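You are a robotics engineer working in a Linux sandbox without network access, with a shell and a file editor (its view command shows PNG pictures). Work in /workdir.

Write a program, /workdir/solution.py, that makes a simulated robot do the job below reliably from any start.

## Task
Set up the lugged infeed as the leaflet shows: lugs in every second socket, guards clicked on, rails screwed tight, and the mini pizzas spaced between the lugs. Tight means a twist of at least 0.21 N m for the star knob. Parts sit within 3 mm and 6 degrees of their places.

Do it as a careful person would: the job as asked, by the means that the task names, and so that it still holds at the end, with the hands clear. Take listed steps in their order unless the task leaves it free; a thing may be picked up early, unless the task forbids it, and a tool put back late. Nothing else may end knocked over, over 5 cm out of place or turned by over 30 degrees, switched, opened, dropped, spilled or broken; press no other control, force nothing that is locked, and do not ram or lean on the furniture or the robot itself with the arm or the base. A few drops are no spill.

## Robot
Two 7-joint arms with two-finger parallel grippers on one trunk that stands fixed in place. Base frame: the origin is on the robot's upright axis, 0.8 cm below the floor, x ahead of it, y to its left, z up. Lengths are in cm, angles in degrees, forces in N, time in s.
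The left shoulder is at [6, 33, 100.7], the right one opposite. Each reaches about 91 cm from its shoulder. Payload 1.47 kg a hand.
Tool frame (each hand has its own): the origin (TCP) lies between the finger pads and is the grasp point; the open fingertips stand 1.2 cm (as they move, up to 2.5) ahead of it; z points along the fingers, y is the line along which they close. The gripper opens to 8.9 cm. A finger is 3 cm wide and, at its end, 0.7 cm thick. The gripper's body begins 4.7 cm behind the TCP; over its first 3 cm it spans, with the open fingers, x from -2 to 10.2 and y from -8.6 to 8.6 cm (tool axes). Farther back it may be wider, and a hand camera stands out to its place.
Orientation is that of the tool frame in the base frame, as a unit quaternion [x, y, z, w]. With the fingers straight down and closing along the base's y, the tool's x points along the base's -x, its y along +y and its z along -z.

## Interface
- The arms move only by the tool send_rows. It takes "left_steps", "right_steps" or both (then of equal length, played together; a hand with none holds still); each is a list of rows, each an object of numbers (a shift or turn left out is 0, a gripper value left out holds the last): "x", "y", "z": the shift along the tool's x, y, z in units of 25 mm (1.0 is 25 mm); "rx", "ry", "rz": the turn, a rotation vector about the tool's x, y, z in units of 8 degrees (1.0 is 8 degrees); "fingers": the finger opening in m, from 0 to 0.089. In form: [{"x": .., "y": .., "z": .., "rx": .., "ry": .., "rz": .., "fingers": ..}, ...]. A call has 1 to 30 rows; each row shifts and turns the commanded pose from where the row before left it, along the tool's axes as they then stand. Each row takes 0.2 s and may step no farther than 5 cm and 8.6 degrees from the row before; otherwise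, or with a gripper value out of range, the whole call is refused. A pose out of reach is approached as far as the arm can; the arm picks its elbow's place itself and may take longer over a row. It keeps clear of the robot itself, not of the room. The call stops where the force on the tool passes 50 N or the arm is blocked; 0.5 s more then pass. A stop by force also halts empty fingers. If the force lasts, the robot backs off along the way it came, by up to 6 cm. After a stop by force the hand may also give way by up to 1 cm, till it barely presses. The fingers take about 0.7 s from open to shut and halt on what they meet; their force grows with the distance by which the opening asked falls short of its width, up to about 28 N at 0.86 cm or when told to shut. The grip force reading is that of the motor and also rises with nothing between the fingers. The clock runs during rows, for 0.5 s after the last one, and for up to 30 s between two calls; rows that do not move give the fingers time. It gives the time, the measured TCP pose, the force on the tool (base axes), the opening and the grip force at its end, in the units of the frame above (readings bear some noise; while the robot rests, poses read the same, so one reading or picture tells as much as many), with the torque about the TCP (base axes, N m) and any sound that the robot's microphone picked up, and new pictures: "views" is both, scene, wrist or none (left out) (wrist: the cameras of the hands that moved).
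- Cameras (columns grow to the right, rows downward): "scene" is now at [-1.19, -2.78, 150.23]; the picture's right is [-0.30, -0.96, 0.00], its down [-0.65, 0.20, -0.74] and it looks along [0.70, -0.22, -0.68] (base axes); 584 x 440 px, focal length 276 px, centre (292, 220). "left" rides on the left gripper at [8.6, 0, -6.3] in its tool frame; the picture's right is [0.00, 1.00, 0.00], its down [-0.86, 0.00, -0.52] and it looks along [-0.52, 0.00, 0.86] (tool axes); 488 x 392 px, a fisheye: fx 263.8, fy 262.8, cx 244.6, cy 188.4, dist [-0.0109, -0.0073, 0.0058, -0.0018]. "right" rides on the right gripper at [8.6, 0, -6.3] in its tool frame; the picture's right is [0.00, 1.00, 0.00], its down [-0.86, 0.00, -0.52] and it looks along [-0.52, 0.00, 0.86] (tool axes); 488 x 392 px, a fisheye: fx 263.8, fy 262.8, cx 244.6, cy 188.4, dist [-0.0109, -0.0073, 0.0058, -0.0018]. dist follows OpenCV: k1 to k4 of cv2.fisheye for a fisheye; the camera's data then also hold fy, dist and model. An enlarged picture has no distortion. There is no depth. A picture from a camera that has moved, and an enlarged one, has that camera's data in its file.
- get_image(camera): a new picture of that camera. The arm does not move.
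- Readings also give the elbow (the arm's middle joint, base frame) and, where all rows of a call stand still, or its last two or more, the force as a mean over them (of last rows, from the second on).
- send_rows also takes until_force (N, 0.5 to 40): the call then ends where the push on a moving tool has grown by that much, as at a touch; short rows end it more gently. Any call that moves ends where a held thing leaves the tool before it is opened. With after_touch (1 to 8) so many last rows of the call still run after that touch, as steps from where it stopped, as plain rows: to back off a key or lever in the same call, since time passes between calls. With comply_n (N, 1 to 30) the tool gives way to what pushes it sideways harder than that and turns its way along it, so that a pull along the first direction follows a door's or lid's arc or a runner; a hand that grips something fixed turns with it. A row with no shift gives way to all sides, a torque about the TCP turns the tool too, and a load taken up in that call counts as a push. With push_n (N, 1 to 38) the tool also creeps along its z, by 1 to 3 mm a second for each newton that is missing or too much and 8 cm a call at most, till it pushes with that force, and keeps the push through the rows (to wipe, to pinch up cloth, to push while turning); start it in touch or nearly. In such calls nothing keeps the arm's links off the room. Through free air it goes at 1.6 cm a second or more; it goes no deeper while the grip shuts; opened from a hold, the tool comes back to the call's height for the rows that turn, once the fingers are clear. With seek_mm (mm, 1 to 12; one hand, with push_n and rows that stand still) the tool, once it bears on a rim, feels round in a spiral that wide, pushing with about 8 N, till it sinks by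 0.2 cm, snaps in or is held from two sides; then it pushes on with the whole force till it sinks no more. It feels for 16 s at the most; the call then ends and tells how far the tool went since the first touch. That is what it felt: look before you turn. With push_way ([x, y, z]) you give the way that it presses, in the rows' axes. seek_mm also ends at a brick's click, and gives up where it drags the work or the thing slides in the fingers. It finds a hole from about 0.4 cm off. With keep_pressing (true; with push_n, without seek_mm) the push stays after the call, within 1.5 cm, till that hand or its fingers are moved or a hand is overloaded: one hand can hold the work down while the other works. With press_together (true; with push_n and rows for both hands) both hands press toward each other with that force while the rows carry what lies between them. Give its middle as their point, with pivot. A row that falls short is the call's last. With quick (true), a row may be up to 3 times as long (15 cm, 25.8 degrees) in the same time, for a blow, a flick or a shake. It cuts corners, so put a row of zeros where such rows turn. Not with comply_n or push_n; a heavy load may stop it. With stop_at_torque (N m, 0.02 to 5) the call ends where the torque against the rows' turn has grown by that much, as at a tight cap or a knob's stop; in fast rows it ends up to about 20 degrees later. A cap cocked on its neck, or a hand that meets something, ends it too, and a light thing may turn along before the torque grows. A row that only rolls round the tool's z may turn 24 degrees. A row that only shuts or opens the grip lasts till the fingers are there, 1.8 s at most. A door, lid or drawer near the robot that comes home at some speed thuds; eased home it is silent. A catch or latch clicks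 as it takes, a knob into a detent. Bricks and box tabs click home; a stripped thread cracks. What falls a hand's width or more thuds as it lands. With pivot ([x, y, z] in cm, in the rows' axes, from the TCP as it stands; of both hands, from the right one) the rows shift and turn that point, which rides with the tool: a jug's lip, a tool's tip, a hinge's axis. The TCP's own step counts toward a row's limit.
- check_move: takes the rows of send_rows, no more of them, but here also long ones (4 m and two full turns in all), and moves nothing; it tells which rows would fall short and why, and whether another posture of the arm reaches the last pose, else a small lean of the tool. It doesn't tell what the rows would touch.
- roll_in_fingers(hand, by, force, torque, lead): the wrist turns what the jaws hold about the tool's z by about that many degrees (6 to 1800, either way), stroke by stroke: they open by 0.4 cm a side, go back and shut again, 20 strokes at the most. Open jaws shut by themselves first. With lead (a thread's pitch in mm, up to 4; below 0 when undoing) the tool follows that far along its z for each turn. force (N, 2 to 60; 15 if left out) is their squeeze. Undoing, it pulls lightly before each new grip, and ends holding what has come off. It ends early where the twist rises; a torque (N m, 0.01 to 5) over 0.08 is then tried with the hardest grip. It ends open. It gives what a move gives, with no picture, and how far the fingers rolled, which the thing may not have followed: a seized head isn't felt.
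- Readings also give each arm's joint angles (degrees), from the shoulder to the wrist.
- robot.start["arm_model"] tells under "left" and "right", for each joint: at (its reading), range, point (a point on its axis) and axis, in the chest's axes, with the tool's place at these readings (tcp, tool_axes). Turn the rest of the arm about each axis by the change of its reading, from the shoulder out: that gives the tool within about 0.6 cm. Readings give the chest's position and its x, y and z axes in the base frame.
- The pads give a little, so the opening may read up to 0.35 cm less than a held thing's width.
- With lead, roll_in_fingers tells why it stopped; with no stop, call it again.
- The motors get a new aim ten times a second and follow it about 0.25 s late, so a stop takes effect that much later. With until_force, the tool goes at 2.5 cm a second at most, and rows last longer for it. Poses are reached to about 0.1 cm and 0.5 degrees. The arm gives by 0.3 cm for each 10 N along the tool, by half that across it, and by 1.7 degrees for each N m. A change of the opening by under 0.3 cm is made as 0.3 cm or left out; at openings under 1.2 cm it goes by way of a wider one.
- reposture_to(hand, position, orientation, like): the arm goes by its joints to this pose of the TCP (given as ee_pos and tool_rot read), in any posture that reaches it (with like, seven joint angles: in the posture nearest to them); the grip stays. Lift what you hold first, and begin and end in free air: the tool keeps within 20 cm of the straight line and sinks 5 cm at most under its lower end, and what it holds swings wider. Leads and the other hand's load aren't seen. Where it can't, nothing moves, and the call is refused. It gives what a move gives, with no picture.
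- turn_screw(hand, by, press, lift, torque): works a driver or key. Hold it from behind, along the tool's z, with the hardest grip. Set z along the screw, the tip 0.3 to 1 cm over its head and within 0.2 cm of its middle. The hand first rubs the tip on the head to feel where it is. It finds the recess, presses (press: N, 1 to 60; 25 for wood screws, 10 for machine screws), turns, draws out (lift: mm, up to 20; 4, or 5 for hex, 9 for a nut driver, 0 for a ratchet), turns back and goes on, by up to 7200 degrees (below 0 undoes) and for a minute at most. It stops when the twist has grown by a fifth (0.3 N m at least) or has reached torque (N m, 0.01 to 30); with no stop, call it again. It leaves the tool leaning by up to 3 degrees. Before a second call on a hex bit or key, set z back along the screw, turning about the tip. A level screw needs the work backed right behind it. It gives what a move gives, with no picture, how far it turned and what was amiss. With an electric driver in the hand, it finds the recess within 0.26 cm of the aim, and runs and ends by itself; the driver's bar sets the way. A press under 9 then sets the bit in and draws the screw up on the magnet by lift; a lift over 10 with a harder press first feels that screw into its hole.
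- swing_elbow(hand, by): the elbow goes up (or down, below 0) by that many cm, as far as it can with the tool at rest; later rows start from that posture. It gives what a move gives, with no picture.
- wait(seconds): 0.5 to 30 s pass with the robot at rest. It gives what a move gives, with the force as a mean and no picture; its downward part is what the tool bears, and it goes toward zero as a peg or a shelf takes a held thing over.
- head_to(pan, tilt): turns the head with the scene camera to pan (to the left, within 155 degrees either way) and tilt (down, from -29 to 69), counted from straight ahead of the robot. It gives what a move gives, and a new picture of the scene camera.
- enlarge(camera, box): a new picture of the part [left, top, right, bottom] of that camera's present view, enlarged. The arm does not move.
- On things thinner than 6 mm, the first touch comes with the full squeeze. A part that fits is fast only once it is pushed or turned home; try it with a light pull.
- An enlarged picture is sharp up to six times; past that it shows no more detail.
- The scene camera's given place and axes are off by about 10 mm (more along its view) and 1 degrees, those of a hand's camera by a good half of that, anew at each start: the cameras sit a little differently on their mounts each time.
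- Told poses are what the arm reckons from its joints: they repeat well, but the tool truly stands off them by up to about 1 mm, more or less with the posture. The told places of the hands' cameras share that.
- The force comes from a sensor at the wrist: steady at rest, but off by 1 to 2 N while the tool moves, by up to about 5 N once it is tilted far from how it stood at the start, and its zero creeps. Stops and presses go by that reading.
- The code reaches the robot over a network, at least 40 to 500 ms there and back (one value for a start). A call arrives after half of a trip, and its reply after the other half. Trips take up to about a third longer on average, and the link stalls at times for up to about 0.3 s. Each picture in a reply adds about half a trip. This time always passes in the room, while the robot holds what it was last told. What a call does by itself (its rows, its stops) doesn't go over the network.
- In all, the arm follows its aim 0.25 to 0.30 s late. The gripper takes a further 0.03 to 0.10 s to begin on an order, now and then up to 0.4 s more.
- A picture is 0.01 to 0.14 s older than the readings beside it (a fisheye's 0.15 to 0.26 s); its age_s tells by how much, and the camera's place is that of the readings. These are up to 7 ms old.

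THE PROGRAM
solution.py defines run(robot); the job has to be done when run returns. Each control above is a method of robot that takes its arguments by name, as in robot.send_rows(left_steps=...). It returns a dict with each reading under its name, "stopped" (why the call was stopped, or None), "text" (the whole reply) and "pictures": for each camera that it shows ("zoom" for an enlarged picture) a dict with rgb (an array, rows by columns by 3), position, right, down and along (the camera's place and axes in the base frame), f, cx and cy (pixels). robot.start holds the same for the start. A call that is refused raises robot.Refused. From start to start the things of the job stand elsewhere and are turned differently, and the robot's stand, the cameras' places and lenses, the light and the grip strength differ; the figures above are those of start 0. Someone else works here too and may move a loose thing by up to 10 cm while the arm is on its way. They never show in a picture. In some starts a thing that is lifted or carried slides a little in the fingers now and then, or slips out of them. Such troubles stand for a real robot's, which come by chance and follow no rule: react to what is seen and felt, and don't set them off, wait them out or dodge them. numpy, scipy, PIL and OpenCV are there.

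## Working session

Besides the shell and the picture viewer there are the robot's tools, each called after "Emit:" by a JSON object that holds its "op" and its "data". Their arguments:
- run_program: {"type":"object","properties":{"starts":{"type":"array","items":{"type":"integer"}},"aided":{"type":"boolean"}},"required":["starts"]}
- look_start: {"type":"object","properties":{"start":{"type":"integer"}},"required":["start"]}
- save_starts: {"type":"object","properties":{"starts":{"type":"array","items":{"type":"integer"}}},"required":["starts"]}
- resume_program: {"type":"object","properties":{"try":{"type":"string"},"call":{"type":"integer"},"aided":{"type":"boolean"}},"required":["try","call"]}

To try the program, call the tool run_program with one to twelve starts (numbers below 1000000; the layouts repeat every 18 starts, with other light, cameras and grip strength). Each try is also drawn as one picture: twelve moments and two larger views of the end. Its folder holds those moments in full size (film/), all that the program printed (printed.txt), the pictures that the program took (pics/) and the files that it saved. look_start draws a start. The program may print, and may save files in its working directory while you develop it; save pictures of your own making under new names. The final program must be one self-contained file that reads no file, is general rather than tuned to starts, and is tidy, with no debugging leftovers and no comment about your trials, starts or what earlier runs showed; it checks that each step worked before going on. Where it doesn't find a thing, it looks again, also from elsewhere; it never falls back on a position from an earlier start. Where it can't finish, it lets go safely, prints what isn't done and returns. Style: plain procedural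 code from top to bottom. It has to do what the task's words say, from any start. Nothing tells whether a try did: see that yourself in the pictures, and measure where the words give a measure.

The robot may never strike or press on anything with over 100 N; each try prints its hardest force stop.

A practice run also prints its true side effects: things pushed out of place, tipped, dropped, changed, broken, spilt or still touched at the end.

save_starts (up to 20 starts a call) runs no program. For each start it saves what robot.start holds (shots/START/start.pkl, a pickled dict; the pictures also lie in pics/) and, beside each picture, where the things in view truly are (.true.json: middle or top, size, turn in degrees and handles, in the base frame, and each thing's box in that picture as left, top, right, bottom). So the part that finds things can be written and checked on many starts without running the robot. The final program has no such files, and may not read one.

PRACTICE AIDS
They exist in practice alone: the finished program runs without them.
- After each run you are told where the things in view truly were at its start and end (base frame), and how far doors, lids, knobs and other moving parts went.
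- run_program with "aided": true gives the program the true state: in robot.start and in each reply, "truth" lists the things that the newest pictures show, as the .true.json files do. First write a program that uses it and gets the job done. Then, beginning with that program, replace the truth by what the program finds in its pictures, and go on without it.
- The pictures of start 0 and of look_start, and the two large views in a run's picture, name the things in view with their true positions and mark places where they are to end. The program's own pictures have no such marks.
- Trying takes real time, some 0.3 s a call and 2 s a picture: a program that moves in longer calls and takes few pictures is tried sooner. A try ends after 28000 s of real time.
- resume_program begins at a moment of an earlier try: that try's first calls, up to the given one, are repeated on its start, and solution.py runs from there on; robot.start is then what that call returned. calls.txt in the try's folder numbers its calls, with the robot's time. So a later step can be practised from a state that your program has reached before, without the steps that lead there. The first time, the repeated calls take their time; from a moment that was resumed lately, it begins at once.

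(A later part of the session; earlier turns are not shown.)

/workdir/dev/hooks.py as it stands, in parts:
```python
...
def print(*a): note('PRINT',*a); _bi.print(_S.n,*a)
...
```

Emit:
{"op": "run_program", "data": {"starts": [312,313,314,315,316,317,318,319,320,321,322,323]}}

```text
start 312: the program ran to its end; ended at 2450 s after 1366 calls; force stops 0; side effects: none; picture: runs/049_start312/film.png
truly, at the start (base frame, cm): pusher lug middle [57.1, 33.9, 77.5], turned -86.0 degrees; pusher lug middle [57.4, 28.9, 77.5], turned -86.0 degrees; pusher lug middle [61.5, 34.3, 77.5], turned -86.0 degrees; pusher lug middle [61.9, 29.3, 77.5], turned -86.0 degrees; pusher lug middle [66.0, 34.6, 77.5], turned -86.0 degrees; pusher lug middle [66.4, 29.6, 77.5], turned -86.0 degrees; guide rail middle [83.8, 17.3, 75.3], turned -86.0 degrees; guide rail middle [86.6, -29.4, 75.3], turned -95.0 degrees; pepperoni mini pizza middle [58.0, -52.3, 76.2], turned -81.0 degrees; spinach mini pizza middle [76.6, -58.1, 76.2], turned 173.0 degrees; pepperoni mini pizza middle [59.3, -60.2, 76.2], turned 19.0 degrees; spinach mini pizza middle [65.9, -51.0, 76.2], turned 69.0 degrees; pepperoni mini pizza middle [73.8, -49.6, 76.2], turned 119.0 degrees; sprocket guard middle [55.7, 9.6, 75.6], turned -84.0 degrees; sprocket guard middle [56.3, -18.6, 75.6], turned -94.0 degrees; star knob middle [52.6, -3.8, 75.9], turned -152.0 degrees
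truly, at the end (base frame, cm): pusher lug middle [66.8, 17.6, 80.2], turned -85.0 degrees; pusher lug middle [69.1, -12.3, 80.2], turned -86.0 degrees; pusher lug middle [67.6, 7.6, 80.2], turned -86.0 degrees; pusher lug middle [69.8, -22.3, 80.2], turned -85.0 degrees; pusher lug middle [68.3, -2.4, 80.2], turned -86.0 degrees; pusher lug middle [70.5, -32.2, 80.2], turned -85.0 degrees; guide rail middle [63.2, -7.8, 80.3], turned -86.0 degrees; guide rail middle [74.2, -6.9, 80.3], turned 95.0 degrees; pepperoni mini pizza middle [68.6, -7.3, 80.4], turned -51.0 degrees; spinach mini pizza middle [69.5, -17.2, 80.4], turned -157.0 degrees; pepperoni mini pizza middle [70.2, -27.2, 80.4], turned 50.0 degrees; spinach mini pizza middle [67.8, 2.7, 80.4], turned 84.0 degrees; pepperoni mini pizza middle [67.3, 12.6, 80.4], turned 133.0 degrees; sprocket guard middle [66.5, 21.5, 80.6], turned -86.0 degrees; sprocket guard middle [70.8, -36.1, 80.6], turned -86.0 degrees; star knob middle [61.1, 7.2, 81.4], turned -61.0 degrees
The infeed is set up.

start 313: the program ran to its end; ended at 1995 s after 1258 calls; force stops 1, the hardest at 50 N; side effects: none; picture: runs/049_start313/film.png
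truly, at the start (base frame, cm): pusher lug middle [59.2, 31.6, 77.1], turned -93.0 degrees; pusher lug middle [58.9, 26.6, 77.1], turned -93.0 degrees; pusher lug middle [63.7, 31.4, 77.1], turned -93.0 degrees; pusher lug middle [63.4, 26.4, 77.1], turned -93.0 degrees; pusher lug middle [68.2, 31.2, 77.1], turned -93.0 degrees; pusher lug middle [67.9, 26.2, 77.1], turned -93.0 degrees; guide rail middle [83.8, 17.0, 74.9], turned -100.0 degrees; guide rail middle [79.6, -34.5, 74.9], turned -87.0 degrees; pepperoni mini pizza middle [51.6, -50.8, 75.8], turned -86.0 degrees; spinach mini pizza middle [68.1, -57.7, 75.8], turned -36.0 degrees; pepperoni mini pizza middle [52.1, -58.8, 75.8], turned 14.0 degrees; spinach mini pizza middle [59.6, -50.3, 75.8], turned 64.0 degrees; pepperoni mini pizza middle [67.6, -49.7, 75.8], turned 114.0 degrees; sprocket guard middle [51.3, 8.2, 75.2], turned -98.0 degrees; sprocket guard middle [51.8, -26.7, 75.2], turned -102.0 degrees; star knob middle [54.7, 1.1, 75.5], turned 167.0 degrees
truly, at the end (base frame, cm): pusher lug middle [66.9, 14.2, 79.8], turned -93.0 degrees; pusher lug middle [65.5, -15.7, 79.8], turned -93.0 degrees; pusher lug middle [66.4, 4.3, 79.8], turned -93.0 degrees; pusher lug middle [65.0, -25.7, 79.8], turned -92.0 degrees; pusher lug middle [66.0, -5.7, 79.8], turned -93.0 degrees; pusher lug middle [64.6, -35.7, 79.8], turned -93.0 degrees; guide rail middle [60.1, -10.4, 79.9], turned -92.0 degrees; guide rail middle [71.3, -10.9, 79.9], turned 88.0 degrees; pepperoni mini pizza middle [65.8, -10.8, 80.0], turned -71.0 degrees; spinach mini pizza middle [65.4, -20.7, 80.0], turned -21.0 degrees; pepperoni mini pizza middle [64.9, -30.6, 80.0], turned 44.0 degrees; spinach mini pizza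 middle [66.2, -0.8, 80.0], turned 78.0 degrees; pepperoni mini pizza middle [66.7, 9.2, 80.0], turned 128.0 degrees; sprocket guard middle [67.1, 18.1, 80.2], turned -93.0 degrees; sprocket guard middle [64.4, -39.6, 80.2], turned -93.0 degrees; star knob middle [72.9, 4.0, 81.0], turned 149.0 degrees
The infeed is set up.

start 314: the program ran to its end; ended at 1944 s after 1244 calls; force stops 0; side effects: none; picture: runs/049_start314/film.png
truly, at the start (base frame, cm): pusher lug middle [58.6, 39.3, 76.0], turned -91.0 degrees; pusher lug middle [58.6, 34.3, 76.0], turned -91.0 degrees; pusher lug middle [63.1, 39.2, 76.0], turned -91.0 degrees; pusher lug middle [63.1, 34.2, 76.0], turned -91.0 degrees; pusher lug middle [67.6, 39.2, 76.0], turned -91.0 degrees; pusher lug middle [67.6, 34.2, 76.0], turned -91.0 degrees; guide rail middle [82.4, 26.2, 73.8], turned -89.0 degrees; guide rail middle [85.7, -20.4, 73.8], turned -93.0 degrees; pepperoni mini pizza middle [51.8, -43.9, 74.7], turned 160.0 degrees; spinach mini pizza middle [68.9, -52.4, 74.7], turned -151.0 degrees; pepperoni mini pizza middle [53.6, -52.4, 74.7], turned 13.0 degrees; spinach mini pizza middle [61.3, -44.1, 74.7], turned 63.0 degrees; pepperoni mini pizza middle [69.3, -43.7, 74.7], turned 113.0 degrees; sprocket guard middle [54.9, 15.8, 74.1], turned 72.0 degrees; sprocket guard middle [53.3, -20.7, 74.1], turned -85.0 degrees; star knob middle [55.2, -11.7, 74.4], turned 173.0 degrees
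truly, at the end (base frame, cm): pusher lug middle [67.0, 22.2, 78.7], turned -90.0 degrees; pusher lug middle [66.7, -7.8, 78.7], turned -90.0 degrees; pusher lug middle [66.9, 12.2, 78.7], turned -91.0 degrees; pusher lug middle [66.6, -17.8, 78.7], turned -91.0 degrees; pusher lug middle [66.7, 2.2, 78.7], turned -91.0 degrees; pusher lug middle [66.5, -27.8, 78.7], turned -91.0 degrees; guide rail middle [61.1, -2.6, 78.8], turned -90.0 degrees; guide rail middle [72.4, -2.9, 78.8], turned 90.0 degrees; pepperoni mini pizza middle [66.8, -2.8, 78.9], turned 174.0 degrees; spinach mini pizza middle [66.7, -12.8, 78.9], turned -136.0 degrees; pepperoni mini pizza middle [66.7, -22.8, 78.9], turned 28.0 degrees; spinach mini pizza middle [66.9, 7.2, 78.9], turned 78.0 degrees; pepperoni mini pizza middle [66.9, 17.2, 78.9], turned -176.0 degrees; sprocket guard middle [67.0, 26.1, 79.1], turned -91.0 degrees; sprocket guard middle [66.5, -31.7, 79.1], turned -91.0 degrees; star knob middle [73.1, -17.9, 79.9], turned -128.0 degrees
Trying again, since the part is not in the fingers.
The infeed is set up.

start 315: the program ran to its end; ended at 2134 s after 1288 calls; force stops 0; side effects: none; picture: runs/049_start315/film.png
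truly, at the start (base frame, cm): pusher lug middle [63.2, 35.2, 77.4], turned -95.0 degrees; pusher lug middle [62.8, 30.2, 77.4], turned -95.0 degrees; pusher lug middle [67.7, 34.8, 77.4], turned -95.0 degrees; pusher lug middle [67.2, 29.9, 77.4], turned -95.0 degrees; pusher lug middle [72.1, 34.5, 77.4], turned -95.0 degrees; pusher lug middle [71.7, 29.5, 77.4], turned -95.0 degrees; guide rail middle [85.2, 14.2, 75.2], turned -102.0 degrees; guide rail middle [82.0, -37.1, 75.2], turned -98.0 degrees; pepperoni mini pizza middle [54.0, -48.6, 76.1], turned -104.0 degrees; spinach mini pizza middle [67.6, -60.1, 76.1], turned -54.0 degrees; pepperoni mini pizza middle [52.1, -56.3, 76.1], turned -4.0 degrees; spinach mini pizza middle [61.7, -50.5, 76.1], turned 46.0 degrees; pepperoni mini pizza middle [69.5, -52.4, 76.1], turned 96.0 degrees; sprocket guard middle [54.8, 13.3, 75.5], turned -85.0 degrees; sprocket guard middle [52.5, -26.6, 75.5], turned -14.0 degrees; star knob middle [57.0, 34.5, 75.8], turned -152.0 degrees
truly, at the end (base frame, cm): pusher lug middle [70.2, 17.6, 80.1], turned -95.0 degrees; pusher lug middle [67.7, -12.3, 80.1], turned -95.0 degrees; pusher lug middle [69.4, 7.6, 80.1], turned -95.0 degrees; pusher lug middle [66.9, -22.3, 80.1], turned -94.0 degrees; pusher lug middle [68.5, -2.3, 80.1], turned -95.0 degrees; pusher lug middle [66.0, -32.2, 80.1], turned -94.0 degrees; guide rail middle [62.5, -6.8, 80.2], turned -95.0 degrees; guide rail middle [73.7, -7.7, 80.2], turned 85.0 degrees; pepperoni mini pizza middle [69.8, 12.6, 80.3], turned -27.0 degrees; spinach mini pizza middle [67.4, -17.2, 80.3], turned -38.0 degrees; pepperoni mini pizza middle [66.5, -27.2, 80.3], turned 11.0 degrees; spinach mini pizza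 middle [68.9, 2.7, 80.3], turned 62.0 degrees; pepperoni mini pizza middle [68.2, -7.3, 80.3], turned 111.0 degrees; sprocket guard middle [70.5, 21.5, 80.5], turned -95.0 degrees; sprocket guard middle [65.7, -36.1, 80.5], turned 85.0 degrees; star knob middle [62.9, 8.2, 81.3], turned 117.0 degrees
Trying again, since the part is not in the fingers.
The infeed is set up.

start 316: the program ran to its end; ended at 2511 s after 1310 calls; force stops 0; side effects: none; picture: runs/049_start316/film.png
truly, at the start (base frame, cm): pusher lug middle [60.9, 43.8, 76.0], turned -92.0 degrees; pusher lug middle [60.7, 38.8, 76.0], turned -92.0 degrees; pusher lug middle [65.4, 43.6, 76.0], turned -92.0 degrees; pusher lug middle [65.2, 38.6, 76.0], turned -92.0 degrees; pusher lug middle [69.9, 43.5, 76.0], turned -92.0 degrees; pusher lug middle [69.7, 38.5, 76.0], turned -92.0 degrees; guide rail middle [87.1, 26.4, 73.8], turned -93.0 degrees; guide rail middle [85.7, -26.0, 73.8], turned -96.0 degrees; pepperoni mini pizza middle [54.6, -37.2, 74.7], turned -101.0 degrees; spinach mini pizza middle [73.2, -46.9, 74.7], turned -40.0 degrees; pepperoni mini pizza middle [55.3, -47.4, 74.7], turned 166.0 degrees; spinach mini pizza middle [65.2, -38.9, 74.7], turned 60.0 degrees; pepperoni mini pizza middle [73.2, -38.9, 74.7], turned 110.0 degrees; sprocket guard middle [54.1, 19.4, 74.1], turned -111.0 degrees; sprocket guard middle [51.9, -15.5, 74.1], turned -86.0 degrees; star knob middle [56.3, -8.7, 74.4], turned -67.0 degrees
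truly, at the end (base frame, cm): pusher lug middle [68.8, 26.5, 78.7], turned -92.0 degrees; pusher lug middle [67.7, -3.5, 78.7], turned -92.0 degrees; pusher lug middle [68.4, 16.5, 78.7], turned -92.0 degrees; pusher lug middle [67.3, -13.5, 78.7], turned -92.0 degrees; pusher lug middle [68.0, 6.5, 78.7], turned -92.0 degrees; pusher lug middle [67.0, -23.5, 78.7], turned -92.0 degrees; guide rail middle [73.5, 1.4, 78.8], turned 88.0 degrees; guide rail middle [62.2, 1.8, 78.8], turned -92.0 degrees; pepperoni mini pizza middle [68.7, 21.5, 78.9], turned -27.0 degrees; spinach mini pizza middle [67.6, -8.4, 78.9], turned -25.0 degrees; pepperoni mini pizza middle [67.3, -18.4, 78.9], turned -179.0 degrees; spinach mini pizza middle [68.4, 11.5, 78.9], turned 60.0 degrees; pepperoni mini pizza middle [67.9, 1.4, 78.9], turned 110.0 degrees; sprocket guard middle [68.9, 30.4, 79.1], turned 88.0 degrees; sprocket guard middle [66.9, -27.4, 79.1], turned -92.0 degrees; star knob middle [73.8, -13.7, 79.9], turned 1.0 degrees
The infeed is set up.

start 317: the program ran to its end; ended at 1812 s after 1172 calls; force stops 0; side effects: none; picture: runs/049_start317/film.png
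truly, at the start (base frame, cm): pusher lug middle [61.3, 27.1, 76.8], turned -94.0 degrees; pusher lug middle [60.9, 22.1, 76.8], turned -94.0 degrees; pusher lug middle [65.8, 26.8, 76.8], turned -94.0 degrees; pusher lug middle [65.4, 21.8, 76.8], turned -94.0 degrees; pusher lug middle [70.3, 26.4, 76.8], turned -94.0 degrees; pusher lug middle [69.9, 21.4, 76.8], turned -94.0 degrees; guide rail middle [86.1, 6.6, 74.6], turned -97.0 degrees; guide rail middle [81.2, -38.9, 74.6], turned -89.0 degrees; pepperoni mini pizza middle [51.4, -55.0, 75.5], turned -89.0 degrees; spinach mini pizza middle [67.6, -62.6, 75.5], turned -39.0 degrees; pepperoni mini pizza middle [51.6, -63.0, 75.5], turned 11.0 degrees; spinach mini pizza middle [59.4, -54.8, 75.5], turned 61.0 degrees; pepperoni mini pizza middle [67.4, -54.6, 75.5], turned 111.0 degrees; sprocket guard middle [54.0, 3.1, 74.9], turned -89.0 degrees; sprocket guard middle [52.9, -26.7, 74.9], turned 40.0 degrees; star knob middle [54.3, 21.7, 75.2], turned 55.0 degrees
truly, at the end (base frame, cm): pusher lug middle [68.5, 9.5, 79.5], turned -94.0 degrees; pusher lug middle [66.2, -20.4, 79.5], turned -95.0 degrees; pusher lug middle [67.7, -0.5, 79.5], turned -95.0 degrees; pusher lug middle [65.4, -30.4, 79.5], turned -94.0 degrees; pusher lug middle [67.0, -10.5, 79.5], turned -94.0 degrees; pusher lug middle [64.6, -40.4, 79.5], turned -94.0 degrees; guide rail middle [60.9, -15.0, 79.6], turned -94.0 degrees; guide rail middle [72.2, -15.9, 79.6], turned 86.0 degrees; pepperoni mini pizza middle [66.6, -15.5, 79.7], turned -74.0 degrees; spinach mini pizza middle [65.8, -25.4, 79.7], turned -24.0 degrees; pepperoni mini pizza middle [65.1, -35.4, 79.7], turned 41.0 degrees; spinach mini pizza middle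 [67.4, -5.5, 79.7], turned 75.0 degrees; pepperoni mini pizza middle [68.3, 4.5, 79.7], turned 126.0 degrees; sprocket guard middle [68.8, 13.4, 79.9], turned -94.0 degrees; sprocket guard middle [64.3, -44.2, 79.9], turned -94.0 degrees; star knob middle [61.2, 0.0, 80.7], turned 119.0 degrees
The infeed is set up.

start 318: the program ran to its end; ended at 2492 s after 1465 calls; force stops 0; side effects: none; picture: runs/049_start318/film.png
truly, at the start (base frame, cm): pusher lug middle [57.1, 30.2, 77.4], turned -89.0 degrees; pusher lug middle [57.1, 25.2, 77.4], turned -89.0 degrees; pusher lug middle [61.6, 30.3, 77.4], turned -89.0 degrees; pusher lug middle [61.6, 25.3, 77.4], turned -89.0 degrees; pusher lug middle [66.1, 30.4, 77.4], turned -89.0 degrees; pusher lug middle [66.1, 25.4, 77.4], turned -89.0 degrees; guide rail middle [82.1, 10.4, 75.2], turned -97.0 degrees; guide rail middle [82.2, -37.3, 75.2], turned -80.0 degrees; pepperoni mini pizza middle [53.4, -49.6, 76.1], turned -91.0 degrees; spinach mini pizza middle [69.2, -58.0, 76.1], turned -41.0 degrees; pepperoni mini pizza middle [53.2, -57.6, 76.1], turned 9.0 degrees; spinach mini pizza middle [61.4, -49.8, 76.1], turned 59.0 degrees; pepperoni mini pizza middle [69.4, -50.0, 76.1], turned 109.0 degrees; sprocket guard middle [53.8, 4.6, 75.5], turned -68.0 degrees; sprocket guard middle [54.3, -27.9, 75.5], turned -88.0 degrees; star knob middle [50.8, 24.9, 75.8], turned 6.0 degrees
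truly, at the end (base frame, cm): pusher lug middle [65.8, 13.4, 80.1], turned -89.0 degrees; pusher lug middle [66.3, -16.6, 80.1], turned -89.0 degrees; pusher lug middle [66.0, 3.3, 80.1], turned -89.0 degrees; pusher lug middle [66.4, -26.7, 80.1], turned -90.0 degrees; pusher lug middle [66.1, -6.7, 80.1], turned -89.0 degrees; pusher lug middle [66.5, -36.6, 80.1], turned -90.0 degrees; guide rail middle [60.6, -11.8, 80.2], turned -89.0 degrees; guide rail middle [71.8, -11.7, 80.2], turned 91.0 degrees; pepperoni mini pizza middle [66.1, -11.6, 80.3], turned -77.0 degrees; spinach mini pizza middle [66.4, -21.6, 80.3], turned -29.0 degrees; pepperoni mini pizza middle [66.5, -31.7, 80.3], turned 38.0 degrees; spinach mini pizza middle [65.9, -1.7, 80.3], turned -71.0 degrees; pepperoni mini pizza middle [66.0, 8.4, 80.3], turned 139.0 degrees; sprocket guard middle [65.8, 17.3, 80.5], turned -89.0 degrees; sprocket guard middle [66.6, -40.5, 80.5], turned -89.0 degrees; star knob middle [59.5, 3.3, 81.3], turned 64.0 degrees
Trying again, since the part is not in the fingers.
Trying again, since the part is not in the fingers.
Trying again, since the part is not in the fingers.
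Trying again, since the part is not in the fingers.
Trying again, since the part is not in the fingers.
The infeed is set up.

start 319: the program ran to its end; ended at 2623 s after 1411 calls; force stops 0; side effects: none; picture: runs/049_start319/film.png
truly, at the start (base frame, cm): pusher lug middle [66.1, 36.9, 75.9], turned -95.0 degrees; pusher lug middle [65.7, 31.9, 75.9], turned -95.0 degrees; pusher lug middle [70.6, 36.5, 75.9], turned -95.0 degrees; pusher lug middle [70.2, 31.6, 75.9], turned -95.0 degrees; pusher lug middle [75.1, 36.2, 75.9], turned -95.0 degrees; pusher lug middle [74.7, 31.2, 75.9], turned -95.0 degrees; guide rail middle [89.1, 19.7, 73.8], turned 89.0 degrees; guide rail middle [85.8, -34.7, 73.8], turned -91.0 degrees; pepperoni mini pizza middle [55.5, -49.1, 74.7], turned -84.0 degrees; spinach mini pizza middle [72.3, -55.3, 74.7], turned -34.0 degrees; pepperoni mini pizza middle [56.4, -57.0, 74.7], turned 16.0 degrees; spinach mini pizza middle [63.5, -48.2, 74.7], turned 66.0 degrees; pepperoni mini pizza middle [71.4, -47.3, 74.7], turned 116.0 degrees; sprocket guard middle [61.1, 9.1, 74.0], turned -100.0 degrees; sprocket guard middle [56.2, -19.1, 74.0], turned 86.0 degrees; star knob middle [58.8, 24.7, 74.4], turned -161.0 degrees
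truly, at the end (base frame, cm): pusher lug middle [73.3, 19.3, 78.6], turned -95.0 degrees; pusher lug middle [70.9, -10.6, 78.6], turned -95.0 degrees; pusher lug middle [72.5, 9.3, 78.6], turned -94.0 degrees; pusher lug middle [70.0, -20.6, 78.6], turned -95.0 degrees; pusher lug middle [71.7, -0.7, 78.6], turned -94.0 degrees; pusher lug middle [69.3, -30.6, 78.6], turned -95.0 degrees; guide rail middle [65.6, -5.3, 78.8], turned -94.0 degrees; guide rail middle [76.8, -6.0, 78.8], turned 85.0 degrees; pepperoni mini pizza middle [71.3, -5.6, 78.9], turned -69.0 degrees; spinach mini pizza middle [70.5, -15.6, 78.9], turned -18.0 degrees; pepperoni mini pizza middle [69.8, -25.5, 78.9], turned 29.0 degrees; spinach mini pizza middle [72.2, 4.3, 78.9], turned 81.0 degrees; pepperoni mini pizza middle [72.9, 14.3, 78.9], turned -169.0 degrees; sprocket guard middle [73.6, 23.2, 79.0], turned 85.0 degrees; sprocket guard middle [68.9, -34.5, 79.0], turned 85.0 degrees; star knob middle [66.0, 9.8, 79.9], turned -134.0 degrees
The infeed is set up.

start 320: the program ran to its end; ended at 1549 s after 1026 calls; force stops 0; side effects: none; picture: runs/049_start320/film.png
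truly, at the start (base frame, cm): pusher lug middle [72.0, -12.2, 75.9], turned -132.0 degrees; pusher lug middle [68.7, -16.0, 75.9], turned -132.0 degrees; pusher lug middle [75.4, -15.2, 75.9], turned -132.0 degrees; pusher lug middle [72.0, -19.0, 75.9], turned -132.0 degrees; pusher lug middle [78.7, -18.2, 75.9], turned -132.0 degrees; pusher lug middle [75.4, -22.0, 75.9], turned -132.0 degrees; guide rail middle [76.2, -41.7, 73.8], turned -141.0 degrees; guide rail middle [43.7, -81.4, 73.8], turned -131.0 degrees; pepperoni mini pizza middle [19.0, -69.6, 74.7], turned -126.0 degrees; spinach mini pizza middle [27.3, -85.4, 74.7], turned -76.0 degrees; pepperoni mini pizza middle [14.3, -76.1, 74.7], turned -26.0 degrees; spinach mini pizza middle [25.4, -74.2, 74.7], turned 24.0 degrees; pepperoni mini pizza middle [31.9, -78.9, 74.7], turned 74.0 degrees; sprocket guard middle [51.1, -26.3, 74.0], turned -123.0 degrees; sprocket guard middle [28.0, -53.7, 74.0], turned -127.0 degrees; star knob middle [58.8, -14.3, 74.4], turned 154.0 degrees
truly, at the end (base frame, cm): pusher lug middle [67.0, -30.6, 78.6], turned -132.0 degrees; pusher lug middle [47.1, -53.0, 78.6], turned -132.0 degrees; pusher lug middle [60.4, -38.1, 78.6], turned -132.0 degrees; pusher lug middle [40.4, -60.4, 78.6], turned -132.0 degrees; pusher lug middle [53.7, -45.5, 78.6], turned -132.0 degrees; pusher lug middle [33.7, -67.9, 78.6], turned -132.0 degrees; guide rail middle [46.3, -45.5, 78.8], turned -132.0 degrees; guide rail middle [54.6, -52.9, 78.8], turned 48.0 degrees; pepperoni mini pizza middle [50.3, -49.2, 78.9], turned -96.0 degrees; spinach mini pizza middle [43.7, -56.7, 78.9], turned -46.0 degrees; pepperoni mini pizza middle [37.1, -64.2, 78.9], turned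 14.0 degrees; spinach mini pizza middle [57.0, -41.8, 78.9], turned 100.0 degrees; pepperoni mini pizza middle [63.7, -34.2, 78.9], turned 149.0 degrees; sprocket guard middle [69.6, -27.7, 79.0], turned -132.0 degrees; sprocket guard middle [31.2, -70.8, 79.0], turned -132.0 degrees; star knob middle [55.5, -33.7, 79.9], turned -161.0 degrees
The infeed is set up.

start 321: the program ran to its end; ended at 1949 s after 1245 calls; force stops 0; side effects: none; picture: runs/049_start321/film.png
truly, at the start (base frame, cm): pusher lug middle [59.6, 28.8, 77.4], turned -94.0 degrees; pusher lug middle [59.3, 23.8, 77.4], turned -94.0 degrees; pusher lug middle [64.1, 28.4, 77.4], turned -94.0 degrees; pusher lug middle [63.8, 23.4, 77.4], turned -94.0 degrees; pusher lug middle [68.6, 28.1, 77.4], turned -94.0 degrees; pusher lug middle [68.2, 23.1, 77.4], turned -94.0 degrees; guide rail middle [82.6, 10.8, 75.3], turned -86.0 degrees; guide rail middle [82.5, -38.1, 75.3], turned -94.0 degrees; pepperoni mini pizza middle [49.3, -54.8, 76.2], turned -95.0 degrees; spinach mini pizza middle [64.6, -64.1, 76.2], turned -45.0 degrees; pepperoni mini pizza middle [48.6, -62.7, 76.2], turned 5.0 degrees; spinach mini pizza middle [57.3, -55.4, 76.2], turned 55.0 degrees; pepperoni mini pizza middle [65.2, -56.1, 76.2], turned 105.0 degrees; sprocket guard middle [51.7, 3.0, 75.5], turned -65.0 degrees; sprocket guard middle [49.9, -31.1, 75.5], turned -100.0 degrees; star knob middle [49.2, -3.6, 75.9], turned -76.0 degrees
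truly, at the end (base frame, cm): pusher lug middle [66.9, 11.2, 80.1], turned -94.0 degrees; pusher lug middle [64.7, -18.7, 80.1], turned -94.0 degrees; pusher lug middle [65.4, -8.8, 80.1], turned -94.0 degrees; pusher lug middle [64.0, -28.7, 80.1], turned -94.0 degrees; pusher lug middle [66.2, 1.2, 80.1], turned -94.0 degrees; pusher lug middle [63.2, -38.7, 80.1], turned -94.0 degrees; guide rail middle [59.4, -13.4, 80.3], turned -94.0 degrees; guide rail middle [70.6, -14.3, 80.3], turned 86.0 degrees; pepperoni mini pizza middle [65.1, -13.7, 80.4], turned -65.0 degrees; spinach mini pizza middle [64.3, -23.7, 80.4], turned -16.0 degrees; pepperoni mini pizza middle [63.6, -33.7, 80.4], turned 34.0 degrees; spinach mini pizza middle [65.9, -3.8, 80.4], turned 71.0 degrees; pepperoni mini pizza middle [66.5, 6.1, 80.4], turned 119.0 degrees; sprocket guard middle [67.2, 15.1, 80.6], turned -94.0 degrees; sprocket guard middle [62.9, -42.6, 80.6], turned 86.0 degrees; star knob middle [59.7, 1.7, 81.4], turned -5.0 degrees
Trying again, since the part is not in the fingers.
The infeed is set up.

start 322: the program ran to its end; ended at 2114 s after 1174 calls; force stops 0; side effects: none; picture: runs/049_start322/film.png
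truly, at the start (base frame, cm): pusher lug middle [58.0, 42.4, 76.0], turned -89.0 degrees; pusher lug middle [58.1, 37.4, 76.0], turned -89.0 degrees; pusher lug middle [62.5, 42.5, 76.0], turned -89.0 degrees; pusher lug middle [62.6, 37.5, 76.0], turned -89.0 degrees; pusher lug middle [66.9, 42.6, 76.0], turned -89.0 degrees; pusher lug middle [67.1, 37.6, 76.0], turned -89.0 degrees; guide rail middle [82.4, 27.9, 73.9], turned -94.0 degrees; guide rail middle [83.6, -22.4, 73.9], turned -91.0 degrees; pepperoni mini pizza middle [57.9, -38.0, 74.8], turned -99.0 degrees; spinach mini pizza middle [72.6, -48.3, 74.8], turned -49.0 degrees; pepperoni mini pizza middle [56.7, -45.9, 74.8], turned 1.0 degrees; spinach mini pizza middle [65.8, -39.2, 74.8], turned 51.0 degrees; pepperoni mini pizza middle [73.7, -40.3, 74.8], turned 101.0 degrees; sprocket guard middle [54.4, 21.6, 74.1], turned -109.0 degrees; sprocket guard middle [54.4, -17.3, 74.1], turned 92.0 degrees; star knob middle [51.1, 42.2, 74.4], turned 78.0 degrees
truly, at the end (base frame, cm): pusher lug middle [66.8, 25.5, 78.7], turned -89.0 degrees; pusher lug middle [67.4, -4.5, 78.7], turned -89.0 degrees; pusher lug middle [67.1, 15.6, 78.7], turned -89.0 degrees; pusher lug middle [67.7, -14.4, 78.7], turned -89.0 degrees; pusher lug middle [67.3, 5.5, 78.7], turned -89.0 degrees; pusher lug middle [67.9, -24.4, 78.7], turned -89.0 degrees; guide rail middle [72.9, 0.6, 78.9], turned 91.0 degrees; guide rail middle [61.7, 0.4, 78.9], turned -89.0 degrees; pepperoni mini pizza middle [67.0, 20.6, 79.0], turned -39.0 degrees; spinach mini pizza middle [67.6, -9.4, 79.0], turned -33.0 degrees; pepperoni mini pizza middle [67.8, -19.4, 79.0], turned 15.0 degrees; spinach mini pizza middle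 [67.2, 10.6, 79.0], turned 52.0 degrees; pepperoni mini pizza middle [67.5, 0.6, 79.0], turned 102.0 degrees; sprocket guard middle [66.7, 29.4, 79.1], turned 91.0 degrees; sprocket guard middle [68.0, -28.3, 79.1], turned 91.0 degrees; star knob middle [60.5, 15.4, 79.9], turned 118.0 degrees
The infeed is set up.

start 323: the program ran to its end; ended at 1992 s after 1058 calls; force stops 0; side effects: none; picture: runs/049_start323/film.png
truly, at the start (base frame, cm): pusher lug middle [72.7, -4.7, 76.0], turned -132.0 degrees; pusher lug middle [69.3, -8.4, 76.0], turned -132.0 degrees; pusher lug middle [76.0, -7.7, 76.0], turned -132.0 degrees; pusher lug middle [72.6, -11.4, 76.0], turned -132.0 degrees; pusher lug middle [79.3, -10.7, 76.0], turned -132.0 degrees; pusher lug middle [76.0, -14.4, 76.0], turned -132.0 degrees; guide rail middle [78.4, -32.7, 73.9], turned -128.0 degrees; guide rail middle [50.8, -69.8, 73.9], turned -130.0 degrees; pepperoni mini pizza middle [13.6, -63.6, 74.8], turned -169.0 degrees; spinach mini pizza middle [21.2, -82.6, 74.8], turned -85.0 degrees; pepperoni mini pizza middle [9.8, -71.4, 74.8], turned -35.0 degrees; spinach mini pizza middle [21.1, -71.3, 74.8], turned 15.0 degrees; pepperoni mini pizza middle [26.8, -76.9, 74.8], turned 65.0 degrees; sprocket guard middle [48.3, -23.1, 74.1], turned -167.0 degrees; sprocket guard middle [24.2, -47.2, 74.1], turned -132.0 degrees; star knob middle [32.7, -43.7, 74.4], turned -134.0 degrees
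truly, at the end (base frame, cm): pusher lug middle [67.5, -23.0, 78.7], turned -132.0 degrees; pusher lug middle [47.4, -45.2, 78.7], turned -132.0 degrees; pusher lug middle [60.8, -30.4, 78.7], turned -132.0 degrees; pusher lug middle [40.6, -52.6, 78.7], turned -132.0 degrees; pusher lug middle [54.1, -37.8, 78.7], turned -132.0 degrees; pusher lug middle [33.9, -60.0, 78.7], turned -132.0 degrees; guide rail middle [46.6, -37.6, 78.9], turned -132.0 degrees; guide rail middle [54.8, -45.3, 78.9], turned 47.0 degrees; pepperoni mini pizza middle [50.7, -41.5, 79.0], turned -143.0 degrees; spinach mini pizza middle [44.2, -49.0, 79.0], turned -54.0 degrees; pepperoni mini pizza middle [37.3, -56.3, 79.0], turned 11.0 degrees; spinach mini pizza middle [57.4, -34.0, 79.0], turned 45.0 degrees; pepperoni mini pizza middle [64.2, -26.7, 79.0], turned 81.0 degrees; sprocket guard middle [70.2, -20.1, 79.1], turned -132.0 degrees; sprocket guard middle [31.3, -62.9, 79.1], turned -132.0 degrees; star knob middle [45.5, -57.0, 79.9], turned -76.0 degrees
Trying again, since the guard is not where it was.
The infeed is set up.
```

```bash
cd /workdir && ls runs/049_start313 && cat runs/049_start313/printed.txt && grep -n -i "stop" runs/049_start313/calls.txt | head -20; head -c 600 runs/049_start313/calls.txt; cat dev/summ.py | head -40
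```

```text
calls.txt
film
film.png
pics
printed.txt
solution.py
The infeed is set up.
1 0.8 s send_rows
2 4.6 s reposture_to
3 5.5 s send_rows
4 9.5 s reposture_to
5 10.6 s head_to
6 13.6 s send_rows
7 16.9 s reposture_to
8 18.5 s send_rows
9 19.4 s send_rows
10 19.5 s get_image
11 21.2 s send_rows
12 22.6 s reposture_to
13 23.7 s send_rows
14 23.8 s enlarge
15 25.1 s send_rows
16 27.6 s reposture_to
17 29.2 s send_rows
18 29.4 s enlarge
19 31.3 s send_rows
20 34.0 s reposture_to
21 35.0 s send_rows
22 35.1 s enlarge
23 36.2 s send_rows
24 39.6 s reposture_to
25 40.6 s send_rows
26 40.8 s enlarge
27 41.9 s send_rows
28 43.7 s reposture_to
29 44.7 s send_rows
30 44.8 s enlarge
3import sys,re
# one line per leg: part, arm, pitch, taps, result
for d in sys.argv[1:]:
    print('==',d); out=''
    cal={}
    L=open(f'/workdir/runs/{d}/log.txt').read().splitlines()
    for i,l in enumerate(L):
        b=l[12:].strip(); n=l[:4].strip()
        if b.startswith('adjust'): cal[b.split()[1]]=b.split('->')[1]+L[i+1][12:].strip()
        elif b.startswith('> fit') or b.startswith('> lay') or b.startswith('> draw'):
            for k,v in cal.items(): print(k,v)
            cal={}
            if out: print(out)
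            m=re.search(r'\((-?[\d.]+),(-?[\d.]+)',b); out=f'{n} {" ".join(b.split("(")[0].split()[1:])} {float(m[1]):.0f},{float(m[2]):.0f}:' if m else f'{n} {b}'
        elif b.startswith('route'):
            m=re.search(r'leg\[(\w)\w+ c(\S+) grasp\(.*?t([\d.]+)\)',b); out+=f' [{m[1]}{180-float(m[3]):.0f}]' if m else ' [none]'
        elif b.startswith(('> drag_r','> carry_r','> seat_r')): out+=' ['+b[2]+']'
        elif b.startswith(('> free','> dislodge','> slide_p')): out+=' '+b.split()[1].upper()+(b[8:] if 'free' in b else '')
        elif b.startswith('INHAND'):
            v=[float(x) for x in re.findall(r'-?[\d.]+',b)]
            if max(map(abs,v[:3]))>.28 or v[3]>2: out+=' {'+b+'}'
        elif b.startswith('held_twist'): out+=b.split('->')[1].strip().replace('0.','.')
        elif b.startswith('twist'): out+='+' if '-> True' in b else ' T'+re.search(r'T\[(.*?)\]',b)[1].split()[-1]
        elif b.startswith('lower'): out+=' '+b.split('->')[1].split()[0]
        elif b.startswith('q '): out+=' q'+b[2:] if float(b[2:])<.8 else ''
        elif b.startswith(('PRINT','STOP','REFUSED')) and 'torque grew' not in b: out+=f' <{n} {b.replace("PRINT Trying again, since ","").split("hand): ")[-1][:45]}>'
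        elif b.startswith('HEARD'): out+=' '+b[15:-2]
        elif b.startswith('look_down'): out+=' L'
        elif b.startswith('best_posture'): out+=' E'+b.split('->')[1].split(',')[0].strip(' (')
        elif b.startswith('examine') and '?' not in b: out+='='+b[10:].split('->')[0].strip()
        elif b.startswith('END') or 'Error' in l or 'Unfinished' in l: out+='\n'+l
    print(out)
```

View /workdir/runs/049_start318/film.png

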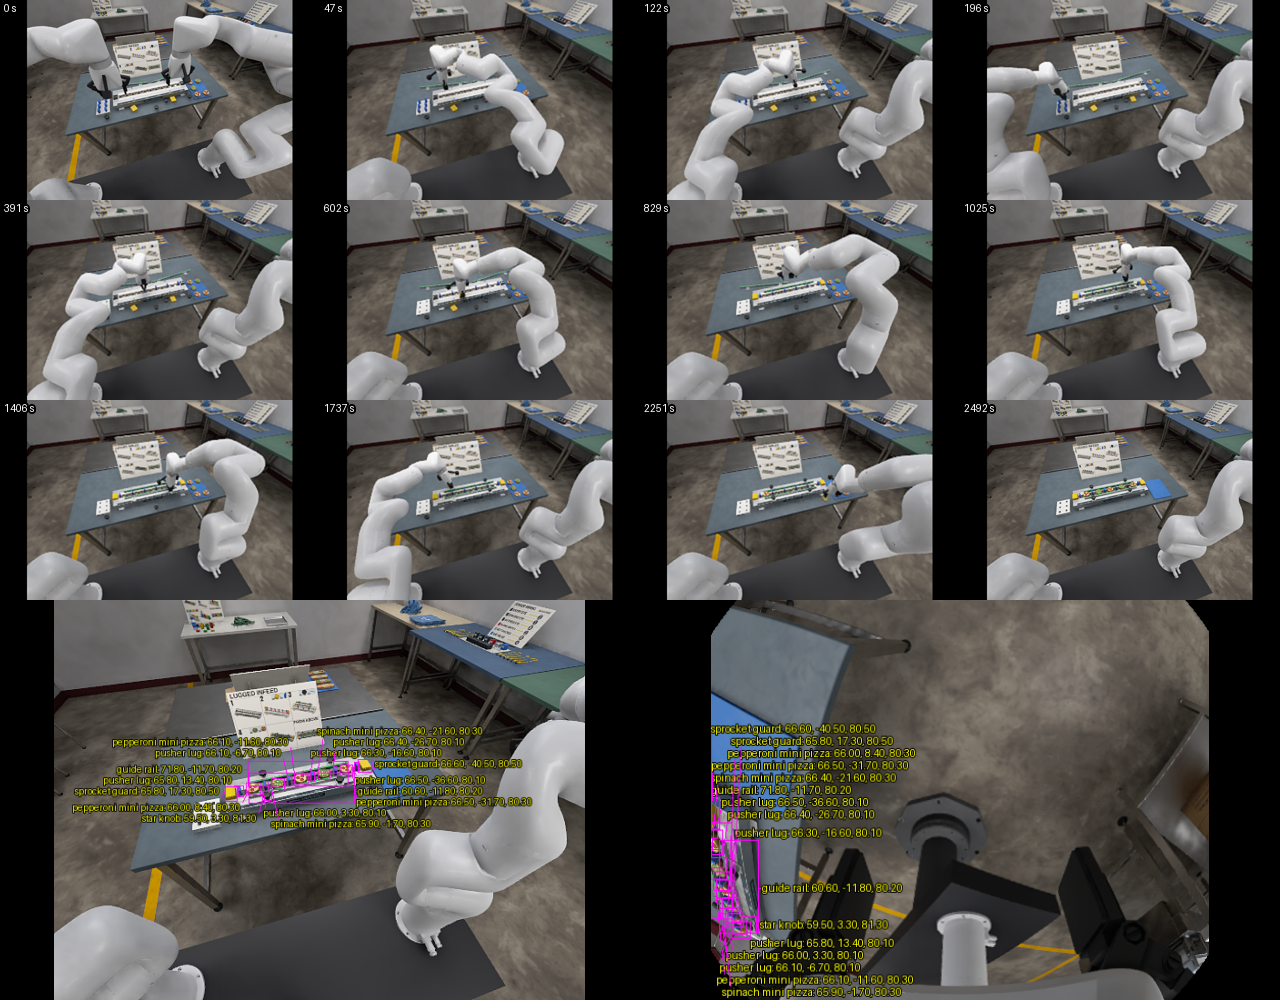

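```bash
cd /workdir && cat > /tmp/chk49.py <<'E'
import numpy as np
D={
312:([(66.8,17.6),(69.1,-12.3),(67.6,7.6),(69.8,-22.3),(68.3,-2.4),(70.5,-32.2)],[(63.2,-7.8),(74.2,-6.9)],[(68.6,-7.3),(69.5,-17.2),(70.2,-27.2),(67.8,2.7),(67.3,12.6)],[(66.5,21.5),(70.8,-36.1)],(61.1,7.2)),
313:([(66.9,14.2),(65.5,-15.7),(66.4,4.3),(65.0,-25.7),(66.0,-5.7),(64.6,-35.7)],[(60.1,-10.4),(71.3,-10.9)],[(65.8,-10.8),(65.4,-20.7),(64.9,-30.6),(66.2,-0.8),(66.7,9.2)],[(67.1,18.1),(64.4,-39.6)],(72.9,4.0)),
314:([(67.0,22.2),(66.7,-7.8),(66.9,12.2),(66.6,-17.8),(66.7,2.2),(66.5,-27.8)],[(61.1,-2.6),(72.4,-2.9)],[(66.8,-2.8),(66.7,-12.8),(66.7,-22.8),(66.9,7.2),(66.9,17.2)],[(67.0,26.1),(66.5,-31.7)],(73.1,-17.9)),
315:([(70.2,17.6),(67.7,-12.3),(69.4,7.6),(66.9,-22.3),(68.5,-2.3),(66.0,-32.2)],[(62.5,-6.8),(73.7,-7.7)],[(69.8,12.6),(67.4,-17.2),(66.5,-27.2),(68.9,2.7),(68.2,-7.3)],[(70.5,21.5),(65.7,-36.1)],(62.9,8.2)),
316:([(68.8,26.5),(67.7,-3.5),(68.4,16.5),(67.3,-13.5),(68.0,6.5),(67.0,-23.5)],[(73.5,1.4),(62.2,1.8)],[(68.7,21.5),(67.6,-8.4),(67.3,-18.4),(68.4,11.5),(67.9,1.4)],[(68.9,30.4),(66.9,-27.4)],(73.8,-13.7)),
317:([(68.5,9.5),(66.2,-20.4),(67.7,-0.5),(65.4,-30.4),(67.0,-10.5),(64.6,-40.4)],[(60.9,-15.0),(72.2,-15.9)],[(66.6,-15.5),(65.8,-25.4),(65.1,-35.4),(67.4,-5.5),(68.3,4.5)],[(68.8,13.4),(64.3,-44.2)],(61.2,0.0)),
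318:([(65.8,13.4),(66.3,-16.6),(66.0,3.3),(66.4,-26.7),(66.1,-6.7),(66.5,-36.6)],[(60.6,-11.8),(71.8,-11.7)],[(66.1,-11.6),(66.4,-21.6),(66.5,-31.7),(65.9,-1.7),(66.0,8.4)],[(65.8,17.3),(66.6,-40.5)],(59.5,3.3)),
319:([(73.3,19.3),(70.9,-10.6),(72.5,9.3),(70.0,-20.6),(71.7,-0.7),(69.3,-30.6)],[(65.6,-5.3),(76.8,-6.0)],[(71.3,-5.6),(70.5,-15.6),(69.8,-25.5),(72.2,4.3),(72.9,14.3)],[(73.6,23.2),(68.9,-34.5)],(66.0,9.8)),
320:([(67.0,-30.6),(47.1,-53.0),(60.4,-38.1),(40.4,-60.4),(53.7,-45.5),(33.7,-67.9)],[(46.3,-45.5),(54.6,-52.9)],[(50.3,-49.2),(43.7,-56.7),(37.1,-64.2),(57.0,-41.8),(63.7,-34.2)],[(69.6,-27.7),(31.2,-70.8)],(55.5,-33.7)),
321:([(66.9,11.2),(64.7,-18.7),(65.4,-8.8),(64.0,-28.7),(66.2,1.2),(63.2,-38.7)],[(59.4,-13.4),(70.6,-14.3)],[(65.1,-13.7),(64.3,-23.7),(63.6,-33.7),(65.9,-3.8),(66.5,6.1)],[(67.2,15.1),(62.9,-42.6)],(59.7,1.7)),
322:([(66.8,25.5),(67.4,-4.5),(67.1,15.6),(67.7,-14.4),(67.3,5.5),(67.9,-24.4)],[(72.9,0.6),(61.7,0.4)],[(67.0,20.6),(67.6,-9.4),(67.8,-19.4),(67.2,10.6),(67.5,0.6)],[(66.7,29.4),(68.0,-28.3)],(60.5,15.4)),
323:([(67.5,-23.0),(47.4,-45.2),(60.8,-30.4),(40.6,-52.6),(54.1,-37.8),(33.9,-60.0)],[(46.6,-37.6),(54.8,-45.3)],[(50.7,-41.5),(44.2,-49.0),(37.3,-56.3),(57.4,-34.0),(64.2,-26.7)],[(70.2,-20.1),(31.3,-62.9)],(45.5,-57.0)),
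}
np.set_printoptions(precision=2,suppress=True,linewidth=200)
for s,(l,r,p,g,k) in D.items():
    a=np.array(l+g);c=a.mean(0);u=np.linalg.svd(a-c)[2][0];R=np.array([u,[-u[1],u[0]]])
    f=lambda q:(np.array(q)-c)@R.T
    L=f(l);P=f(p)
    le=np.hypot(L[:,0]-(np.round((L[:,0]-5)/10)*10+5),L[:,1]).max()
    pe=np.hypot(P[:,0]-np.round(P[:,0]/10)*10,P[:,1])
    print(s,'lug',round(le,2),'pizza',pe,'rails',f(r).ravel(),'guards',f(g).ravel(),'knob',f(k))
E
python /tmp/chk49.py; ls runs/049_start313/film; ls runs/049_start313/pics | tail -12; grep -n "RAIL" solution.py | head -30
```

```text
312 lug 0.06 pizza [0.08 0.13 0.08 0.14 0.11] rails [ 0.07 -5.5  -0.01  5.54] guards [-28.91  -0.03  28.85  -0.02] knob [-15.05  -6.48]
313 lug 0.05 pizza [0.1  0.13 0.14 0.06 0.06] rails [-0.06 -5.65 -0.08  5.56] guards [-28.86   0.02  28.91   0.01] knob [-15.04   6.47]
314 lug 0.08 pizza [0.06 0.05 0.15 0.07 0.02] rails [ 0.15  5.64 -0.05 -5.66] guards [ 28.9    0.   -28.9   -0.03] knob [-15.04  -6.5 ]
315 lug 0.06 pizza [0.03 0.14 0.07 0.07 0.09] rails [-0.04 -5.64 -0.08  5.6 ] guards [-28.91  -0.02  28.89  -0.  ] knob [-15.02  -6.49]
316 lug 0.05 pizza [0.12 0.12 0.16 0.17 0.1 ] rails [ 0.1  -5.63  0.1   5.68] guards [ 28.92  -0.   -28.92  -0.05] knob [-14.98  -6.46]
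317 lug 0.07 pizza [0.07 0.02 0.1  0.07 0.18] rails [ 0.   -5.68  0.02  5.66] guards [-28.92  -0.01  28.85  -0.02] knob [-14.97  -6.55]
318 lug 0.06 pizza [0.1  0.08 0.07 0.16 0.1 ] rails [ 0.08 -5.59  0.14  5.61] guards [-28.94   0.02  28.87   0.01] knob [-15.03  -6.48]
319 lug 0.06 pizza [0.06 0.04 0.17 0.12 0.02] rails [ 0.11 -5.68 -0.1   5.54] guards [-28.94  -0.02  28.95  -0.03] knob [-14.97  -6.51]
320 lug 0.05 pizza [0.1  0.03 0.04 0.05 0.13] rails [-0.08 -5.55 -0.08  5.57] guards [-28.87  -0.01  28.85   0.03] knob [-15.01  -6.54]
321 lug 0.05 pizza [0.06 0.03 0.02 0.1  0.1 ] rails [ 0.07 -5.67  0.14  5.56] guards [-28.93  -0.    28.93  -0.02] knob [-15.01  -6.49]
322 lug 0.09 pizza [0.09 0.05 0.05 0.08 0.15] rails [-0.07 -5.54 -0.03  5.66] guards [ 28.86   0.03 -28.86  -0.01] knob [15.    6.54]
323 lug 0.04 pizza [0.02 0.22 0.03 0.11 0.02] rails [-0.11 -5.68  0.07  5.57] guards [-28.94   0.02  28.9    0.02] knob [14.99  6.56]
00_0s.png
01_47s.png
02_92s.png
03_188s.png
04_299s.png
05_461s.png
06_634s.png
07_783s.png
08_968s.png
09_1326s.png
10_1634s.png
11_1995s.png
541_right.json
541_right.png
546_zoom.json
546_zoom.png
710_zoom.json
710_zoom.png
714_zoom.json
714_zoom.png
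842_zoom.json
842_zoom.png
849_zoom.json
849_zoom.png
31:RAIL_Y = 3.75
750:RAIL = make_kind("rail", greenness, [STRIP], (DECK_Z, TABLE_Z), 360, 0.5)
796:    scale = 12 if kind is RAIL else 24
848:        if part.fitted and part.kind is not RAIL:
1165:            half = np.maximum(np.array(size) / 2, part.kind is RAIL) - radius
1704:RAIL_HOVER = 2.7
1715:        if part.kind is RAIL:
1738:        for level in RAIL.levels:
1789:    quality, pose = measure([view], RAIL, arm.bed @ line_pose @ frame((0, -0.2, -1.5)), (1, 1, 3))
1790:    if quality > RAIL.good:
1794:    return quality > RAIL.good
1825:    return effort(arm, tool, RAIL_HOVER) < np.inf and clearance(obstacles(job), points) > 0.3
1831:        option[0], pose @ option[1].pose, RAIL_HOVER))
1918:    settle(arm, raised(tool, RAIL_HOVER))
1950:    move(arm, raised(arm.aim, RAIL_HOVER), 0.5)
1951:    move(arm, raised(leg.tool, RAIL_HOVER), 1)
2024:    far, near = (SimpleNamespace(kind=RAIL, pose=upright((x * side, 17, TABLE_Z)), doubtful=False,
2026:    for rail, y, yaw in ((far, RAIL_Y, 180), (near, -RAIL_Y, 0), (far, RAIL_Y, 180)):
```

```bash
cd /workdir && python - <<'E'
import glob,numpy as np
from PIL import Image,ImageDraw
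W=Image.new('RGB',(1800,1440))
for i,s in enumerate(range(312,324)):
    f=sorted(glob.glob(f'runs/049_start{s}/film/11_*.png'))[0]
    im=Image.open(f).convert('RGB');a=np.array(im).astype(int)
    m=(a[...,0]>150)&(a[...,1]>120)&(a[...,2]<80)&(a[...,0]-a[...,1]<60)
    m[:130]=0;m[260:]=0;m[:,:150]=0;m[:,450:]=0
    ys,xs=np.nonzero(m);cx=(xs.min()+xs.max())//2;cy=int(np.median(ys))
    c=im.crop((cx-120,cy-72,cx+120,cy+72)).resize((600,360),Image.LANCZOS)
    ImageDraw.Draw(c).text((4,4),str(s),fill=(255,255,0))
    W.paste(c,((i%3)*600,(i//3)*360))
W.save('/tmp/ends49.png')
E
```

```text
(no output)
```

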